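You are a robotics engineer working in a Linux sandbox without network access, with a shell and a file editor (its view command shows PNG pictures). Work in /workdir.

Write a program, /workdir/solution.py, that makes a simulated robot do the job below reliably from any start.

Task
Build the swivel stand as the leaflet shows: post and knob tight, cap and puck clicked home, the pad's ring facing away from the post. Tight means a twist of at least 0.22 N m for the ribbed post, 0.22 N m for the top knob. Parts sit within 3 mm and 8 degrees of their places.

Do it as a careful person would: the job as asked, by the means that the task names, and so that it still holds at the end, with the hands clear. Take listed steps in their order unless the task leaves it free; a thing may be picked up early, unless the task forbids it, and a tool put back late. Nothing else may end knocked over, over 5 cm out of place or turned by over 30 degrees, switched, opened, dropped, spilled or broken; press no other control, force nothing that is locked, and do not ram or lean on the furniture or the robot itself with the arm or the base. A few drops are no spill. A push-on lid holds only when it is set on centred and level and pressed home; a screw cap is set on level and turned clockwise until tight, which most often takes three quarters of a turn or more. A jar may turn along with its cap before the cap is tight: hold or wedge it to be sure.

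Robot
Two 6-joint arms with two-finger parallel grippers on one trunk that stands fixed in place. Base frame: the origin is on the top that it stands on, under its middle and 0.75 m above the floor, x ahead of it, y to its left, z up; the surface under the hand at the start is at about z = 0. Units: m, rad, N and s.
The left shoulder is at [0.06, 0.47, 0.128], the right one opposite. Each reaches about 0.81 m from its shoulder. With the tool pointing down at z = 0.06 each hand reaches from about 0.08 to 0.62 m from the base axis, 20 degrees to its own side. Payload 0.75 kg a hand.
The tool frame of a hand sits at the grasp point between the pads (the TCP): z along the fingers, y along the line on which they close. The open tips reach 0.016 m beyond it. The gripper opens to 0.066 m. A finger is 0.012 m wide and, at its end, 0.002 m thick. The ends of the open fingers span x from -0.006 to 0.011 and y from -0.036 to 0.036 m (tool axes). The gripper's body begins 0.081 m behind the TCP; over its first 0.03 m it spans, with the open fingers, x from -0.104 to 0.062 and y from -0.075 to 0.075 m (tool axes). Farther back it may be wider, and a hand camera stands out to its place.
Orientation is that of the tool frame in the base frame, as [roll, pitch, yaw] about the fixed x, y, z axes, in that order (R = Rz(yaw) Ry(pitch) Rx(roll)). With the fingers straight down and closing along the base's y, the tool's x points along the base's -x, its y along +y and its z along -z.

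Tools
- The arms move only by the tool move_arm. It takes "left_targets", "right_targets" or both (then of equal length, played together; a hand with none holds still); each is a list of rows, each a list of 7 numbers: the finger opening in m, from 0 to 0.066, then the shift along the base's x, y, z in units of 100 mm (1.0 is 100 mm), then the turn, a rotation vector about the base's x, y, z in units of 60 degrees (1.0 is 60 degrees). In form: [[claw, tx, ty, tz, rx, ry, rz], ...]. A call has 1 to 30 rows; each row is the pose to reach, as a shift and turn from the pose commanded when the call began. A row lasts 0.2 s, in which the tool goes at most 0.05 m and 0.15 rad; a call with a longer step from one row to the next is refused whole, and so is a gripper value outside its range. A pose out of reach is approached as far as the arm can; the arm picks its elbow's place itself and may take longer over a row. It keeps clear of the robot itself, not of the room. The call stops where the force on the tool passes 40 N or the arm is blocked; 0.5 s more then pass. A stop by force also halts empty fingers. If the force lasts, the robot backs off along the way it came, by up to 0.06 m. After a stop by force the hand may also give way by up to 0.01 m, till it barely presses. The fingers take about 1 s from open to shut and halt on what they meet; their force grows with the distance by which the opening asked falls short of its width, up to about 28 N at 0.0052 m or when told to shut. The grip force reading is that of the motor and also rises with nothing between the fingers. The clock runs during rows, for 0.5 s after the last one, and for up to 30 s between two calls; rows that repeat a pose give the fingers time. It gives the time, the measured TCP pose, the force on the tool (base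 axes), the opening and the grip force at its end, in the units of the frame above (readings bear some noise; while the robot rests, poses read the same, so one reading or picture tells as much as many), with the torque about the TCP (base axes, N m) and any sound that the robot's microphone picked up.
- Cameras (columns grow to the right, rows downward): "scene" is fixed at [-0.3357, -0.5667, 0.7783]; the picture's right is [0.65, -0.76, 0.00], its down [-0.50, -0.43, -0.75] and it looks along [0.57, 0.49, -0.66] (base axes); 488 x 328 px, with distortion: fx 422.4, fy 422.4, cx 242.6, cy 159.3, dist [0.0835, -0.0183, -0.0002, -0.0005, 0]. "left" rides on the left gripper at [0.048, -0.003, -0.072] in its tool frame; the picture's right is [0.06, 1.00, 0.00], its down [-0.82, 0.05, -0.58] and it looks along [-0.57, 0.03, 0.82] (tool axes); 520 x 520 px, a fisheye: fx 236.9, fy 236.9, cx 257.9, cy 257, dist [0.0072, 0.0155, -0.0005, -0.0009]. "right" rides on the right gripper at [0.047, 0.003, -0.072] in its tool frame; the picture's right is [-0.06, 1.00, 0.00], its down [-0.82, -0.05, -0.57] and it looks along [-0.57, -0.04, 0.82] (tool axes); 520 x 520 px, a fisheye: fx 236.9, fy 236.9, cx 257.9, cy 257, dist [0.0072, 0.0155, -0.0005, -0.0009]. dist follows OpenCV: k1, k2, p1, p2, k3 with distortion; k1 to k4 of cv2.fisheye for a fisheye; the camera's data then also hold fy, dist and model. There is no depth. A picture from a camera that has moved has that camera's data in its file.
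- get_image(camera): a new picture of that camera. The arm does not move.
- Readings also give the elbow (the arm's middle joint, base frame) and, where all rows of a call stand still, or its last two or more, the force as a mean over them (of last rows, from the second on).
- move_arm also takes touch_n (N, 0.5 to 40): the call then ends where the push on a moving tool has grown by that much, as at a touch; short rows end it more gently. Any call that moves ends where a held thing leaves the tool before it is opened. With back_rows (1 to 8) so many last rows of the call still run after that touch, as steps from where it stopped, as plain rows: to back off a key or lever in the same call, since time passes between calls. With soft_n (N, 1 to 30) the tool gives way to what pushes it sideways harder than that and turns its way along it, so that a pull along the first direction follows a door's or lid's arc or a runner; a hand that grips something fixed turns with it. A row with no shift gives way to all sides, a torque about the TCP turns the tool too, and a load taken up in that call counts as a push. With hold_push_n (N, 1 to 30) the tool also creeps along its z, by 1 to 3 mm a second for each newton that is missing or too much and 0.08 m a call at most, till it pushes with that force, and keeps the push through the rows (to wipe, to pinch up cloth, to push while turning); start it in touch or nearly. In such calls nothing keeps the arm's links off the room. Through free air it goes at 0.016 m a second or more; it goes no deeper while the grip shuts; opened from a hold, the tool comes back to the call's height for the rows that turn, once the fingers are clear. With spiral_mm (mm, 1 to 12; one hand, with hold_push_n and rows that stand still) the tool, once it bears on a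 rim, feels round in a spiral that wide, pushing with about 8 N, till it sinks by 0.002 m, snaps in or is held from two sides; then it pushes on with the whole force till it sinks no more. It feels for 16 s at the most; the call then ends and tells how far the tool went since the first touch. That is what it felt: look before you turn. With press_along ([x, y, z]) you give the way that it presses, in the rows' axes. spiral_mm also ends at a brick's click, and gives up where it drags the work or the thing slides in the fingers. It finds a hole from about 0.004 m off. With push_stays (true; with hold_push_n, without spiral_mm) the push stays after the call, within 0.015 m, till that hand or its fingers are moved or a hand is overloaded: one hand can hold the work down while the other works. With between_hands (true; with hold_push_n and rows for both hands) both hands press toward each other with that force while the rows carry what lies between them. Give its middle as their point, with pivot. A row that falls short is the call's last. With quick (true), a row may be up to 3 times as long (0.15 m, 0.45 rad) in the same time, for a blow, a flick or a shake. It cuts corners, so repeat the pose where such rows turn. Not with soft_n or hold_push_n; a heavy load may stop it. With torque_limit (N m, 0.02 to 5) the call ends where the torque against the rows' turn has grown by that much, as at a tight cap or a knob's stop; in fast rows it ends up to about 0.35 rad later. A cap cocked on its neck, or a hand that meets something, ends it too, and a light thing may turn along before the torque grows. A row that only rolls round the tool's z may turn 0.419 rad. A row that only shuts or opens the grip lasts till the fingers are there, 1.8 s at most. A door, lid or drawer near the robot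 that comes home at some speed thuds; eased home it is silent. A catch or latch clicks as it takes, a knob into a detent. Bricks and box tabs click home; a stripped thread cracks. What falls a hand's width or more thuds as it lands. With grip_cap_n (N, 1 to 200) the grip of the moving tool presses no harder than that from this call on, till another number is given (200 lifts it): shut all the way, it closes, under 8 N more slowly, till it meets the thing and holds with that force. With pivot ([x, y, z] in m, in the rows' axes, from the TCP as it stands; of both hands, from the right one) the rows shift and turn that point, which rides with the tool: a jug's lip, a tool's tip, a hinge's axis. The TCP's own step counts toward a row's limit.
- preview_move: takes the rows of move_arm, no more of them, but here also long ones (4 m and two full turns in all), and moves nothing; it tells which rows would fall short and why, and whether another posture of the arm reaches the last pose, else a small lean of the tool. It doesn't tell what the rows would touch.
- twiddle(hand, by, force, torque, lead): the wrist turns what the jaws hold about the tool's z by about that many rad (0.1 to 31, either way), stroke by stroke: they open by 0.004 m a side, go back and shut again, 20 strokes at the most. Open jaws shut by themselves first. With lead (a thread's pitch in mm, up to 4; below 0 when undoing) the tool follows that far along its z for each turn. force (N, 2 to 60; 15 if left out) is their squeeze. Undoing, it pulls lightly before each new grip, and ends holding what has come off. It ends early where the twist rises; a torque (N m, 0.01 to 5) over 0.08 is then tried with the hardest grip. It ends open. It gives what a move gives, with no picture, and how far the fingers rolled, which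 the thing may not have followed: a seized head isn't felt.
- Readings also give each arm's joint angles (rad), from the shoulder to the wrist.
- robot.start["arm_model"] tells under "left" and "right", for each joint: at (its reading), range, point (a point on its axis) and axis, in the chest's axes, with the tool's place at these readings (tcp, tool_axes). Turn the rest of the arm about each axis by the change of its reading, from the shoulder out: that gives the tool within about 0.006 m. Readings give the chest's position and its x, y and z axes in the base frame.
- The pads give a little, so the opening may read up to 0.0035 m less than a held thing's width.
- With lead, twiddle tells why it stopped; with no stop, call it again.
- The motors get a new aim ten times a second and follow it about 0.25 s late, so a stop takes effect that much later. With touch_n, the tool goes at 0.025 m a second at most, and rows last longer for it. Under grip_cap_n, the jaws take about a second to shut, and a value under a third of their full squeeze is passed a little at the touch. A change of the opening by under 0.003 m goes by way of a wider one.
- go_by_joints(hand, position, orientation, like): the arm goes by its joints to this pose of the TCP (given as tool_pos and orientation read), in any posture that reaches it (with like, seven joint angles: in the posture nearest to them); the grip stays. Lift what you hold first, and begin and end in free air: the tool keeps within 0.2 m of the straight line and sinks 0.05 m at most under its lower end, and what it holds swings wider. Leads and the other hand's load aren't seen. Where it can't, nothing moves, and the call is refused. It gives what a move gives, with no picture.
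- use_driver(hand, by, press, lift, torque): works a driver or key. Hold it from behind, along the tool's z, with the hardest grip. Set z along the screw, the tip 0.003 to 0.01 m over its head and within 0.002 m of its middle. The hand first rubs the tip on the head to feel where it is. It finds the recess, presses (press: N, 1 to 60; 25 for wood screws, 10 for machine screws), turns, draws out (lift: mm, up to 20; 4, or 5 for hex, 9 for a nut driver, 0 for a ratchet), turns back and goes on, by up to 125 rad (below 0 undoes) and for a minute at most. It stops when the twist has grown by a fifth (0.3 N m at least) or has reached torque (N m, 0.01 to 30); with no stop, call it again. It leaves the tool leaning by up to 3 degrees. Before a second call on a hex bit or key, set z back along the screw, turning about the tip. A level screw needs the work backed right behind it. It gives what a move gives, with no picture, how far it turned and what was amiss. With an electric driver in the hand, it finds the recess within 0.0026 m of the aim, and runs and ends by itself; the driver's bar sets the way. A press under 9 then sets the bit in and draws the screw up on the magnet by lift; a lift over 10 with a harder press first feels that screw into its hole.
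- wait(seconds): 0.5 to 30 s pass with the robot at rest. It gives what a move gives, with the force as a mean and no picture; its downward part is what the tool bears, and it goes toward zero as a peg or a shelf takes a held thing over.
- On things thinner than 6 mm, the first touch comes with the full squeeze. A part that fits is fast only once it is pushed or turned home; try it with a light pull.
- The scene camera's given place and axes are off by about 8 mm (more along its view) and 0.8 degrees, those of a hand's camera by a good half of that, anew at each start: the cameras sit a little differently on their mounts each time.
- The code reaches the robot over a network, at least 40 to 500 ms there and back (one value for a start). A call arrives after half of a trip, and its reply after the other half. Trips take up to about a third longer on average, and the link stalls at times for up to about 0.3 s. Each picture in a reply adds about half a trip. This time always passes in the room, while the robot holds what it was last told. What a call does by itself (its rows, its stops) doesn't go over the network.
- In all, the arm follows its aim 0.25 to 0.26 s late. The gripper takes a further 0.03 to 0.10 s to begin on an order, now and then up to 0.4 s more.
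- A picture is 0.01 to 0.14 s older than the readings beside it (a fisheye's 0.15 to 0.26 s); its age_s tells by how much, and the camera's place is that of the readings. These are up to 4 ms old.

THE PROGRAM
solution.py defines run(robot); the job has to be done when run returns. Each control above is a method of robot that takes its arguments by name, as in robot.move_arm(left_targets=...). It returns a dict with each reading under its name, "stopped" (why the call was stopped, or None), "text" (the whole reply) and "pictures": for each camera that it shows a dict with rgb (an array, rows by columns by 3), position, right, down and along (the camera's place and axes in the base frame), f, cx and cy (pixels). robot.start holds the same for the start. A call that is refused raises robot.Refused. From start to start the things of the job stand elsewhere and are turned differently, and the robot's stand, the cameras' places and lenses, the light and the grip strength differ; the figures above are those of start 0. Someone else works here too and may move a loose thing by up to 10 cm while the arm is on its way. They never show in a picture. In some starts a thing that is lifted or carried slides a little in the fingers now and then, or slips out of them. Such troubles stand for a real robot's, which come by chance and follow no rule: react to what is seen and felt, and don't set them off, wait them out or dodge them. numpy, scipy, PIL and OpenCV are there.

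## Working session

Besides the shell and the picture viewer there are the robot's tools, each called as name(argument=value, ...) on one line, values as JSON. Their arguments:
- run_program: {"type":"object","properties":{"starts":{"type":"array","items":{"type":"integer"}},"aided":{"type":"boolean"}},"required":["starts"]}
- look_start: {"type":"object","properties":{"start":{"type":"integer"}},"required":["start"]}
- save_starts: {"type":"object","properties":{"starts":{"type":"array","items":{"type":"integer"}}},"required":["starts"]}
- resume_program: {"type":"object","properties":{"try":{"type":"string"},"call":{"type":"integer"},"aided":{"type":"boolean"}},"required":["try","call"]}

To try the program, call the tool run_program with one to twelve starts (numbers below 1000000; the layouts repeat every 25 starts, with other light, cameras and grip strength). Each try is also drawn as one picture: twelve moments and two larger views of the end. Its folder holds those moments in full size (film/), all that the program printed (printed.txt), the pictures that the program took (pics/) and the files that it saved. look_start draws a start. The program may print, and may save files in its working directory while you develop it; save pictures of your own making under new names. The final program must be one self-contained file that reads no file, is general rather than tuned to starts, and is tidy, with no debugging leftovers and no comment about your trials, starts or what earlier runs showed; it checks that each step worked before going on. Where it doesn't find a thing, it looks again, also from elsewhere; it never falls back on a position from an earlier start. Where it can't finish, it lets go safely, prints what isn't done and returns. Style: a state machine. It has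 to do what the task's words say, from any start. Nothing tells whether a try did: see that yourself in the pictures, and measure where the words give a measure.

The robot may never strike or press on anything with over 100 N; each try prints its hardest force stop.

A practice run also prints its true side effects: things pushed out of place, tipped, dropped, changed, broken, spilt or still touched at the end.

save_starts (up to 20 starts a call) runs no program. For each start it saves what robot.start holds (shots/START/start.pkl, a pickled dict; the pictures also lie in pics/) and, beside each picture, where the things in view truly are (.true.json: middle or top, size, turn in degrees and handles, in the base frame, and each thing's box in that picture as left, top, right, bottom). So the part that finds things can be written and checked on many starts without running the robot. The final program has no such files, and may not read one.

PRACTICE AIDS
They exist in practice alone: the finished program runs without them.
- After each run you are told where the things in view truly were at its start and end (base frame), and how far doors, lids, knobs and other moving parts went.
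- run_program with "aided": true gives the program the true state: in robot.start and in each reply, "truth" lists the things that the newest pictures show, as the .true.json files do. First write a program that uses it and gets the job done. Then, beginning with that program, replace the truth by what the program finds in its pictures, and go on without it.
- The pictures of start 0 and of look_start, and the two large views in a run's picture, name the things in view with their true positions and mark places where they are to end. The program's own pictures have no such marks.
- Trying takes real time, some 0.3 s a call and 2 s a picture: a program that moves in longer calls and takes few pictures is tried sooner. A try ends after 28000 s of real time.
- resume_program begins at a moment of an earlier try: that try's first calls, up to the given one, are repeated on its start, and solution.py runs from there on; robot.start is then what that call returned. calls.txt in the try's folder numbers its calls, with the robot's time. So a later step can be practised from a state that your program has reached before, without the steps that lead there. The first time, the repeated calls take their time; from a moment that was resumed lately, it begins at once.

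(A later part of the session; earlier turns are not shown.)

```bash
cd /workdir && export OPENBLAS_NUM_THREADS=1 && cat tmp/sl.py && cat tmp/mock2.py && cat tmp/x2.py tmp/ed.py tmp/n.sh tmp/see.py && ls runs | tail -40
```

```text
import sys; sys.path.insert(0,'/workdir')
from dev import *
for f in sorted(glob.glob(f'runs/{sys.argv[1]}_*/notes.txt')):
    L=open(f,errors='ignore').read().split('\n'); d=os.path.dirname(f); R=None
    for l in L:
        if ' pick ' in l: kind=l.split()[2]; h=l.split()[3]; n0=int(l.split(']')[0][1:])
        if 'SETBACK' in l and 'left the tool' in l:
            R=R or {k:(nm,kw,r) for k,nm,kw,r in load_rec(d)}; n=int(l.split(']')[0][1:]); nm,kw,r=R[n]
            p0=np.array(R[n0][2][h+'_tool_pos']); m=max(k for k in R if k<n and R[k][0]=='move_arm'); p1=np.array(R[m][2][h+'_tool_pos']); p=np.array(r[h+'_tool_pos'])
            T=[t for k in range(n,n+14) if k in R for t in (R[k][2].get('truth') or []) if NAMES.get(t['name'])==kind]
            t=min(T,key=lambda t:norm(np.array(t['centre'][:2])-p[:2]),default=None)
            print(d[5:],kind,'since pick',round(R[m][2]['clock']-R[n0][2]['clock'],1),round(r['clock']-R[n0][2]['clock'],1),'row',l.split('row')[1].split()[0],'of',len(kw[h+'_targets']),'from',((p1-p0)*1e3).round(),'to',((p-p0)*1e3).round(),'w',r[h+'_grip_width'],'heard',r.get('heard'),'lies',t and ((np.array(t['centre'])-p0*[1,1,0])*1e3).round(),t and t['tilt'])
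import sys; sys.path.insert(0,'/workdir/tmp')
from mock import *
def from_ck(path,chaos=0,state='plan'):
    J=pickle.load(open(path,'rb')); upgrade(J,path.split('/')[-2]); J.__class__=MJ; st=int(path.split('start')[1].split('/')[0]); R=Mock(st%25,chaos); ROBOT[:]=[R]; R.job=J; J.log=[]; J.clues=[]
    for old,new in zip(J.steps,leaflet_steps()):
        for k in ('seat','entries','turns','fixing','carrier','frail'): setattr(old,k,getattr(new,k))
    for b in J.world.bodies: b.solids=SHAPES[b.kind]
    for a in J.arms: a.robot=R; R.T[a.hand]=forward(a.hand,a.q); R.q[a.hand]=a.q; a.aim=a.q.copy(); a.bias[:]=0; a.slack=SLACK.copy(); R.w[a.hand]=a.width
    def note(*a):
        if a[0]=='SETBACK' and J.log[-1:]!=['!'+str(a[1])[:45]]: J.log.append('!'+str(a[1])[:45])
        assert len(J.log)<90,J.log
    dev.note=note; dev.print=lambda *a: J.log.append(' '.join(map(str,a)))
    t=time.time(); J.work(getattr(J,state)); J.log.append("UNDONE "+J.step.name if J.step else "ok")
    print(st,f'cpu {time.time()-t:.0f} sim {R.clock:.0f}',J.site[:2],' '.join(J.log),flush=True); return J
def first_ck(d): return min(glob.glob(d+'/ck_*.pkl'),key=lambda f:int(f.split('ck_')[1][:-4]))
if __name__=='__main__':
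    for p in sys.argv[1:]: from_ck(p if p.endswith('.pkl') else first_ck(p),int(os.environ.get('CHAOS',0)))
import sys; sys.path.insert(0,'/workdir')
from dev import *
import collections
rows=collections.defaultdict(list)
for d in sorted(glob.glob('runs/024_*')):
    R={k:r for k,name,kw,r in load_rec(d) if name=='get_image'}; L={}; f=open(d+'/looks.pkl','rb')
    while True:
        try: x=pickle.load(f); L[x[0]]=x
        except Exception: break
    J=pickle.load(open(glob.glob(d+'/ck_*.pkl')[0],'rb'))
    for l in open(d+'/notes.txt'):
        if 'EXP' in l and 'no move' not in l:
            n=int(l.split(']')[0][1:]); kind=l.split()[3 if 'side' in l else 2]; b=J.part(kind); p=list(decoded(R[n])['pictures'].values())[0]
            c=apply(inverse(L[n][1])@b.T,b.corners.mean(0)); u=Lens(p).project(c); s=65/(237*(0.055 if kind=='post' else 0.032)/norm(c))
            rows[kind].append(cv2.warpAffine((255*(p['rgb'][...,::-1]/255.)**.65).astype(np.uint8),np.array([[-s,0,65+s*u[0]],[0,-s,65+s*u[1]]]),(130,130),flags=cv2.INTER_CUBIC))
sheet(sum((r+[np.zeros((130,130,3),np.uint8)]*(9-len(r)) for r in rows.values()),[]),9)
def sub(path, old, new, count=1):
    path='/workdir/src/'+path if '/' not in path else path
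    s=open(path).read(); assert old in s,(path,old); open(path,'w').write(s.replace(old,new,count))
def between(path, a, b, new):
    path='/workdir/src/'+path if '/' not in path else path
    s=open(path).read(); i=s.index(a); j=s.index(b,i) if b else len(s); open(path,'w').write(s[:i]+new+s[j:])
#!/bin/bash
# notes of a run between two calls
awk -F'[][]' -v a=$2 -v b=$3 '$2>=a && $2<=b' /workdir/runs/$1/notes.txt | grep -a -v -E "CHECKPOINT|refit (leaflet|holder)|  roll " | sed 's/  */ /g; s/\[ /[/g; s/ \]/]/g' | cut -c1-${4:-150}
import sys; sys.path.insert(0,'/workdir')
from dev import *
def multi(spec,n=400,dots=True):
    ims=[]
    for d,k,crop in spec:
        show_looks('runs/'+d,[k],1,n,crop,dots); ims.append(cv2.imread('tmp/a.png'))
    sheet(ims,min(len(ims),1200//n))
if __name__=='__main__':
    multi([(s.split(':')[0].replace('/','_start'),int(s.split(':')[1]),(260,230,int((s+':100').split(':')[2]))) for s in sys.argv[1:] if ':' in s],300 if 'small' in sys.argv else 400,'raw' not in sys.argv)
015_start13
015_start5
016_start5
017_start5
018_start5
019_start5
020_start5
021_start0
021_start1
021_start13
021_start2
021_start3
021_start4
021_start6
021_start7
022_start105
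022_start108
022_start109
022_start110
022_start111
022_start112
022_start114
022_start115
022_start116
022_start117
023_start100
023_start101
023_start102
023_start103
023_start104
023_start118
023_start119
023_start120
023_start121
023_start122
023_start123
023_start124
024_start101
024_start102
024_start104
```

```bash
cd /workdir && export OPENBLAS_NUM_THREADS=1 && for r in 01? 020 021 022 023; do python tmp/sl.py $r; done; cat tmp/mock.py; df -h /workdir | tail -1; free -g | head -2
```

```text
021_start1 cover since pick 0.0 2.5 row 7 of 7 from [0. 0. 0.] to [ 0.  0. 25.] w 0.0 heard None lies [-6.  1. 17.] 0
021_start1 collar since pick 0.0 2.6 row 8 of 8 from [0. 0. 0.] to [ 1.  1. 45.] w 0.0 heard None lies [-9. 13. 17.] 0
021_start1 collar since pick 2.4 5.6 row 8 of 30 from [-1. -1. 40.] to [ -8.  13. 140.] w 0.0 heard None lies [21. -3. 17.] 0
021_start1 knob since pick 8.4 10.3 row 1 of 1 from [-1.  3. -3.] to [ 1.  4. -1.] w 0.0 heard None lies [  4.  -2. 131.] 0
021_start1 knob since pick 14.0 15.8 row 4 of 4 from [ 7.  0. -4.] to [ 5.  3. -2.] w 0.0 heard None lies [  7. -11. 131.] 0
021_start3 collar since pick 0.0 2.4 row 8 of 8 from [0. 0. 0.] to [ 1.  1. 43.] w 0.0 heard None lies [-5. -6. 17.] 0
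021_start6 link since pick 2.7 6.1 row 9 of 26 from [-3. -1. 37.] to [-10.  23.  56.] w 0.0 heard None lies [34.  9. 14.] 0
021_start6 pad since pick 0.0 3.0 row 8 of 8 from [0. 0. 0.] to [-0.  0. 34.] w 0.0 heard None lies [ 0. -4. 69.] 0
022_start110 cover since pick 2.1 4.8 row 9 of 13 from [ 1. -2. 25.] to [  54. -194.   66.] w 0.0 heard None lies [ -6. -49.  40.] 0
022_start114 collar since pick 0.0 2.4 row 8 of 8 from [0. 0. 0.] to [-0.  1. 40.] w 0.0 heard None lies [ 1. 18. 17.] 0
023_start119 slug since pick 2.4 5.6 row 9 of 17 from [ 0. -1. 20.] to [-29. -65.  74.] w 0.0 heard None lies [-28. -14.  14.] 90
023_start120 plate since pick 0.0 2.5 row 9 of 9 from [0. 0. 0.] to [ 2.  1. 47.] w 0.0 heard None lies [ 0.  6. 30.] 0
023_start120 slug since pick 20.7 21.4 row 1 of 5 from [ 65. -46.  15.] to [ 65. -46.  15.] w 0.0 heard None lies [ 67. -35.  15.] 0
023_start120 cap since pick 2.2 4.7 row 8 of 10 from [ 1.  1. 25.] to [ 69. -84.  21.] w 0.0 heard None lies None None
import sys; sys.path.insert(0,'/workdir')
import dev, json, collections
from dev import *
REF=pickle.load(open('/workdir/runs/014_start5/ck_37.pkl','rb'))
def layout(s):
    T=[]; src=[json.load(open(f))['things'] for f in glob.glob(f'/workdir/shots/{s}/pics/*.true.json')]
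    if os.path.exists(f'/workdir/shots/{s}/full.json'): src=[json.load(open(f'/workdir/shots/{s}/full.json'))]
    for things in src:
        for t in things:
            if not any(u['name']==t['name'] and norm(np.array(u['centre'])-t['centre'])<.01 for u in T): T.append(t)
    return T
class Mock:
    class Refused(Exception): pass
    def __init__(s,st,chaos):
        s.r0=pickle.load(open(f'/workdir/shots/{st}/start.pkl','rb')); s.T={h:readpose(s.r0,h) for h in HANDS}; s.w={h:OPEN for h in HANDS}; s.n=0; s.clock=0; s.truth=None; s.turned=collections.Counter(); s.job=None; s.q={}; s.tq=0.1
        s.start=s.reply(); s.start['pictures']=s.r0['pictures']; s.rng=np.random.default_rng(st+100*chaos); s.chaos=chaos; s.photos=0
    def reply(s,stopped=None):
        r=dict(stopped=stopped,text='a click',clock=s.clock,heard='')
        for h in HANDS:
            a=joints_for(h,s.T[h]); s.q[h]=np.clip(s.q.get(h,a),a-SLACK,a+SLACK); T=forward(h,s.q[h])
            r.update({h+'_tool_pos':T[:3,3],h+'_orientation':Rotation.from_matrix(T[:3,:3]).as_euler('xyz'),h+'_grip_width':s.w[h],h+'_force':[0,0,0],h+'_torque':[0,0,s.tq]})
        return r
    def go_by_joints(s,hand,position,orientation,like):
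        s.n+=1; s.T[hand]=pose(position,Rotation.from_euler('xyz',orientation).as_matrix()); return s.reply()
    def move_arm(s,**kw):
        s.n+=1; (k,rows),=[x for x in kw.items() if 'targets' in x[0]]; h=k[:-8]; T0=s.T[h]; assert 0<len(rows)<=30; stop=None
        for i,w in enumerate(np.array(rows)):
            T=nudged(T0,np.r_[w[1:4]/10,w[4:]*60*DEG]); d=twist_between(s.T[h],T); roll=d[3:]@T[:3,2]
            assert norm(d[:3])<=.05 and (norm(d[3:])<=.15 or norm(d[3:])<min(.419,abs(roll)+.002)),d
            assert joint_margin(h,T)>-0.12,(h,joints_for(h,T))
            s.T[h]=T; m=s.job.move; a=joints_for(h,T); s.q[h]=np.clip(s.q[h],a-SLACK,a+SLACK)
            s.w[h]=w[0] if w[0] or not m else m.grip.width*MM
            if not w[0] and m and m.step and m.step.fixing=='screws' and norm(d[:3])<1e-4: s.turned[m.body.kind]+=roll; s.tq=.1 if s.turned[m.body.kind]<20 else .6
            if s.chaos and s.rng.uniform()<0.002: stop='stopped by chaos'; break
        s.clock+=.2*len(rows)+.8
        return s.reply(stop)
dev.find_mount=lambda p,given,o: given
Arm.press=lambda s,f: s.play(s.timed([np.r_[(s.q+s.bias)[:5],s.aim[5]]],.3))
dev.checkpoint=lambda *a: None
class MJ(Job):
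    def look(s,*arms,**k):
        arm=arms[0]; R=arm.robot; R.photos+=len(arms); R.n+=len(arms)
        for b in s.world.missed():
            if R.rng.uniform()<.5: b.missed=False
        if R.chaos and R.rng.uniform()<0.03 and not s.part("plate").parent:
            roots=[b for b in s.world.bodies if not b.parent and b.kind in GRIPS]; b=s.part('plate') if R.rng.uniform()<.5 and not s.part('plate').parent else roots[R.rng.integers(len(roots))]; old=b.local
            for _ in range(20):
                b.local=shifted(old,rz(R.rng.uniform(0,7))[:,0]*R.rng.uniform(.03,.1))
                if clearance(apply(b.T,surface_points(b.solids)),s.others(b))>.01 and clearance(apply(arm.T,hand_points(arm.width)),s.world.group(b))>.005: s.log.append(f'<{b.kind} moved>'); break
                b.local=old
        return {b:0.8 for b in s.world.bodies}
    def click(s):
        s.sounds.append('snap'); return super().click()
    def check(s):
        if s.move.step.frail: s.sounds.append('pop')
        return super().check()
    def watch(s,a,place,*r):
        ok=super().watch(a,place,*r); v=apply(a.T,a.mount[:3,3])-place
        if not ok: s.log.append('(blind)')
        elif os.environ.get('V'): s.log.append(f'({norm(v)*100:.0f},{np.arctan2(v[1],v[0])/DEG:.0f},{np.arcsin(unit(v)[2])/DEG:.0f},o{np.arccos(-unit(v)@(a.T@a.mount)[:3,2])/DEG:.0f})')
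        return ok
    def old_bring(s,m):
        super().bring(m); a=m.eyes[-1]; v=apply(a.T,a.mount[:3,3])-(s.part(m.step.carrier).T@m.seat)[:3,3]-m.step.entries[-1]*MM*UP
        if len(m.eyes)<2: s.log.append('(blind)')
        elif os.environ.get('V'): s.log.append(f'({norm(v)*100:.0f},{np.arctan2(v[1],v[0])/DEG:.0f},{np.arcsin(unit(v)[2])/DEG:.0f},r{a.q[5]:.1f})')
    def take(s):
        m=s.move; s.log.append(f"{m.body.kind}{'' if m.step else '>'}:{m.arm.hand[0]}{round(tilt_of(m.tool)/DEG) or ''}"); return super().take()
def trial(st,chaos=0):
    R=Mock(st,chaos); ROBOT[:]=[R]; J=R.job=MJ(R); J.log=[]; W=J.world; T=layout(st)
    dev.note=lambda *a: J.log.append('!'+str(a[1])[:45]) if a[0]=='SETBACK' else None
    dev.print=lambda *a: J.log.append(' '.join(map(str,a)))
    for b in truth_bodies(T):
        if b.kind=='pad': h=Body('holder',SHAPES['holder'],None); W.put(h,None,standing(b.T),spread(1)); W.put(b,h,pose(7*MM*UP),spread(1))
        else: W.put(b,None,b.T,spread(1))
    lf=[t for t in T if 'leaflet' in t['name']]; L=REF.part('leaflet').T
    if lf: L=pose(np.r_[lf[0]['centre'][:2],0],rz((lf[0]['yaw']+96)*DEG))@pose((-.601,.001,0))@L
    W.put(Body('leaflet',SHAPES['leaflet'],None),None,L,spread(1))
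    for k in (collections.Counter(sum(KIT,()))-collections.Counter(b.kind for b in W.bodies)).elements():
        J.log.append('?'+k); b=Body(k,SHAPES[k],None)
        if k=='holder': W.put(b,None,REF.part('holder').T,spread(1)); W.put(Body('pad',SHAPES['pad'],None),b,pose(7*MM*UP),spread(1)); continue
        while True:
            b.local=shifted(REF.part(k).T,np.r_[R.rng.normal(0,.05,2),0])
            if clearance(apply(b.T,surface_points(b.solids)),W.bodies)>.03: break
        W.put(b,None,b.local,spread(1))
    t=time.time(); J.work(J.plan)
    print(st,f'cpu {time.time()-t:.0f} sim {R.clock:.0f} calls {R.n} ph {R.photos}',J.site[:2],' '.join(J.log),flush=True)
if __name__=='__main__':
    for st in eval(sys.argv[1]): trial(st,int((sys.argv+[0])[2]))
/dev/vda        252G   12G   70G  15% /
               total        used        free      shared  buff/cache   available
Mem:               3           0           2           0           1           3
```

```bash
cd /workdir && cat tmp/s13.py; echo ------; cat tmp/s8.py; echo -----; cat tmp/rp.py; python - <<'E'
import glob,collections,numpy as np
D=collections.defaultdict(list)
for f in glob.glob('runs/023_*/notes.txt'):
    for l in open(f,errors='ignore'):
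        if ' pick ' in l: k=l.split()[2]
        if '   seen' in l: D[k].append(float(l.split()[2]))
for k,v in D.items(): print(k,np.round(sorted(v)[:6],2),np.median(v))
E
grep -a -n "SETBACK\|search" runs/022_start110/notes.txt | cut -c1-150 | head -20
```

```text
import sys; sys.path.insert(0,'/workdir/tmp')
from mock2 import *
from s8 import load,discs
for d in sys.argv[1:]:
    J,P,T=load(d); upgrade(J,d); J.__class__=MJ; st=int(d.split('start')[1]); R=Mock(st%25,0); ROBOT[:]=[R]; R.job=J; J.log=[]; J.clues=[]; J.overview=P
    for b in J.world.bodies: b.solids=SHAPES[b.kind]
    for a in J.arms: a.robot=R; R.T[a.hand]=forward(a.hand,a.q); R.q[a.hand]=a.q; a.aim=a.q.copy(); a.bias[:]=0; a.slack=SLACK.copy(); R.w[a.hand]=a.width
    J.photograph=lambda a: P[0]; J.park(J.arms[0]); J.park(J.arms[1])
    h=J.part('holder'); h.local=h.local@pose(R=rz(np.pi)); os.environ['V']='1'
    J.tell_ring()(); print(d,J.log,[(b.kind,k) for b,k in discs(J,T)],yaw_of(J.part('pad').T)/DEG)
------
import sys; sys.path.insert(0,'/workdir')
from dev import *
def load(d):
    J,P,T=pickle.load(open(f'/workdir/tmp/sv/{d}.pkl','rb'))
    for p in P: p.colour=p.colour.astype(np.float32)
    return J,P,T
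def discs(J,T):
    S=[np.array(t['centre']) for t in T if t['name']=='steel slug']
    return [(b,'slug' if min(norm(c[:2]-b.T[:2,3]) for c in S)<.015 else 'puck') for b in J.world.bodies if b.kind in('slug','puck')]
if __name__=='__main__':
  ims=[]
  for d in sys.argv[1:]:
    J,P,T=load(d); D=discs(J,T); S=Search(J.world.without([b for b,_ in D]),P)
    for b,k in sorted(D,key=lambda x:(x[1],x[0].kind))[:3]:
        ph=S.best_photos(b,8)
        for p in ph:
            u=p.lens.project(apply(inverse(p.camera),b.T[:3,3]+.006*UP)); M=np.array([[-2.5,0,60+2.5*u[0]],[0,-2.5,60+2.5*u[1]]])
            im=cv2.warpAffine(p.rgb[...,::-1].copy(),M,(120,120),flags=cv2.INTER_CUBIC); cv2.putText(im,k+p.arm.hand[0],(2,12),0,.4,(0,0,255)); ims.append(im)
        ims+=[np.zeros_like(im)]*(8-len(ph))
  sheet(ims,8)
-----
# replay the looks of each pick-and-fit offline and score them against the truth
import sys; sys.path.insert(0,'/workdir')
import dev
from dev import *
from multiprocessing import Pool
MID=dict(plate=(0,0,30),slug=(0,0,7),cover=(0,0,17),trim=(0,0,4),glide=(0,0,4),collar=(15.7,3,17),link=(-44.6,0,14),socket=(0,0,18),pad=(0,0,61.5),cradle=(0,0,13),post=(0,0,43),knob=(0,0,10))
def err(b,truth):
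    if b.kind not in MID: return np.full(4,np.nan)
    c=apply(b.T,np.array(MID[b.kind])*MM); T=[t for t in truth if NAMES.get(t['name'])==b.kind and norm(c-t['centre'])<.03]
    return np.r_[(c-T[0]['centre'])*1e3,tilt_of(b.T)/DEG-T[0]['tilt']] if T else np.full(4,np.nan)
def episodes(d):
    ck=None; ep=None
    for l in open(d+'/notes.txt'):
        m=re.match(r'\[(\d+)\] +(\S+) (\S+) ?(\S*)',l)
        if not m: continue
        k=int(m[1])
        if m[2]=='CHECKPOINT' and m[3]=='plan': ck=k
        if m[2]=='pick': ep=[ck,m[3],m[4],[(k,'pick')]]
        elif ep and m[2] in('in','look','peck'): ep[3].append((k,m[2]))
        elif ep and (m[2] in('SETBACK','down','set','press')):
            if len(ep[3])>1: yield ep
            ep=None
def run(d):
    R=Replay(d); out=[]; refits=[]; dev.note=lambda *a: refits.append(a[1]) if 'refit' in a[0] else None
    for ck,kind,hand,ev in episodes(d):
        if kind not in KINDS: continue
        J=pickle.load(open(f'{d}/ck_{ck}.pkl','rb')); upgrade(J,d[5:]); W=J.world; arm=J.arms[hand=='right']; step=J.step
        if step is None or step.kind!=kind or W.missed(): continue
        for b in W.bodies: b.solids=SHAPES[b.kind]
        for a in J.arms: a.robot=R
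        def at(k):
            hs=[]
            while R.L[k][1]=='get_image': hs.insert(0,J.arms[R.L[k][2]['camera']=='right']); k-=1
            for j in range(ck,k+1):
                for a in J.arms:
                    if a.hand+'_targets' in R.L[j][2]: a.read(R.L[j][3])
            R.n=k; return hs
        k=ev[0][0]; at(k); body=min((b for b in W.bodies if b.kind==kind),key=lambda b:norm(b.T[:2,3]-arm.T[:2,3])); carrier=J.part(step.carrier)
        while R.L[k][1]!='get_image': k-=1
        W.loosen(body,spread(2,2)); J.look(*at(k)); at(ev[0][0]); local=inverse(arm.T)@body.T; local[1,3]-=apply(local,np.array(GRIPS[kind][0].tips)*MM)[1]
        W.put(body,arm,local,spread(1,2,.7,1.5)); slip=2.5
        for k,what in ev[1:12]:
            if what=='peck': slip=.7; continue
            hs=at(k); refits.clear()
            if what=='look': J.jog_stand(); W.loosen(body,slip*dev.SLIP); slip=.5
            seen=J.look(*hs); T=sum((R.L[k-i][3].get('truth') or [] for i in range(len(hs))),[]); e=err(body,T); e[:3]-=err(carrier,T)[:3]
            if what=='in': e[:3]=np.nan
            local=tilt_of(body.local)/DEG
            out.append((kind,d[-3:],k,e,seen[body],seen[carrier],kind in refits,local))
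    return out
KINDS=sys.argv[2].split(',') if len(sys.argv)>2 else list(SHAPES)
if __name__=='__main__':
    exec(os.environ.get('X',''))
    O=sum(Pool(2).map(run,sorted(glob.glob(f'runs/{sys.argv[1]}*')),1),[]); pickle.dump(O,open('tmp/rp.pkl','wb'))
    import warnings; warnings.simplefilter('ignore')
    for kind in KINDS:
        o=[x for x in O if x[0]==kind]
        if o:
            E=np.array([x[3] for x in o]); f=lambda v,p=(50,90,100):'/'.join(f'{x:.2g}' for x in np.nanpercentile(v,p))
            print(f'{kind:7}n{len(o)} xy',f(norm(E[:,:2])),'z',f(E[:,2],(0,50,100)),'tilt',f(abs(E[:,3])),'seen',f([x[4] for x in o],(0,10,50)),'carrier',f([x[5] for x in o],(0,10,50)),'refits',sum(x[6] for x in o))
slug [0.66 0.68 0.71 0.73 0.74 0.74] 0.824
cover [0.85 0.87 0.87 0.88 0.89 0.9 ] 0.8975
trim [0.61 0.65 0.65 0.68 0.68 0.7 ] 0.688
post [0.78 0.78 0.78 0.82 0.82 0.83] 0.8254999999999999
glide [0.74 0.75 0.76 0.8  0.8  0.81] 0.855
collar [0.76 0.76 0.77 0.77 0.77 0.78] 0.7725
knob [0.9  0.9  0.91 0.92 0.92 0.93] 0.9255
cradle [0.85 0.85 0.91 0.91 0.91 0.92] 0.9155
link [0.75 0.76 0.76 0.76 0.78 0.8 ] 0.792
puck [0.89 0.91 0.92 0.94 0.95 0.96] 0.956
cap [0.73 0.8  0.81 0.81 0.83 0.85] 0.8534999999999999
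socket [0.75 0.78 0.79 0.85 0.85 0.85] 0.8514999999999999
pad [0.6  0.68 0.75 0.81 0.86 0.92] 0.889
1:[37]    search [('plate', 0.86), ('cover', 0.85), ('slug', 0.93), ('slug', 0.96), ('slug', 0.93), ('slug', 0.91), ('trim', 0.92), ('glide', 0.93), (
2:[37]    search [('leaflet', 0.72), ('holder', 0.85)]
3:[37]    search [('plate', 0.86), ('cover', 0.9), ('collar', 0.92), ('link', 0.92)]
4:[37]    search [('slug', 0.96), ('slug', 0.93), ('slug', 0.92), ('slug', 0.91), ('trim', 0.93), ('glide', 0.94), ('glide', 0.93), ('puck', 0.89), ('
74:[217] SETBACK the left arm stopped in row 9 (left hand): the held thing left the tool; the commanded pose is now the measured one
75:[223]    search [('cover', 0.87)]
389:[847] SETBACK the puck has shifted in the fingers
425:[930] SETBACK the puck has shifted in the fingers
502:[1128] SETBACK the socket is not where it was
```

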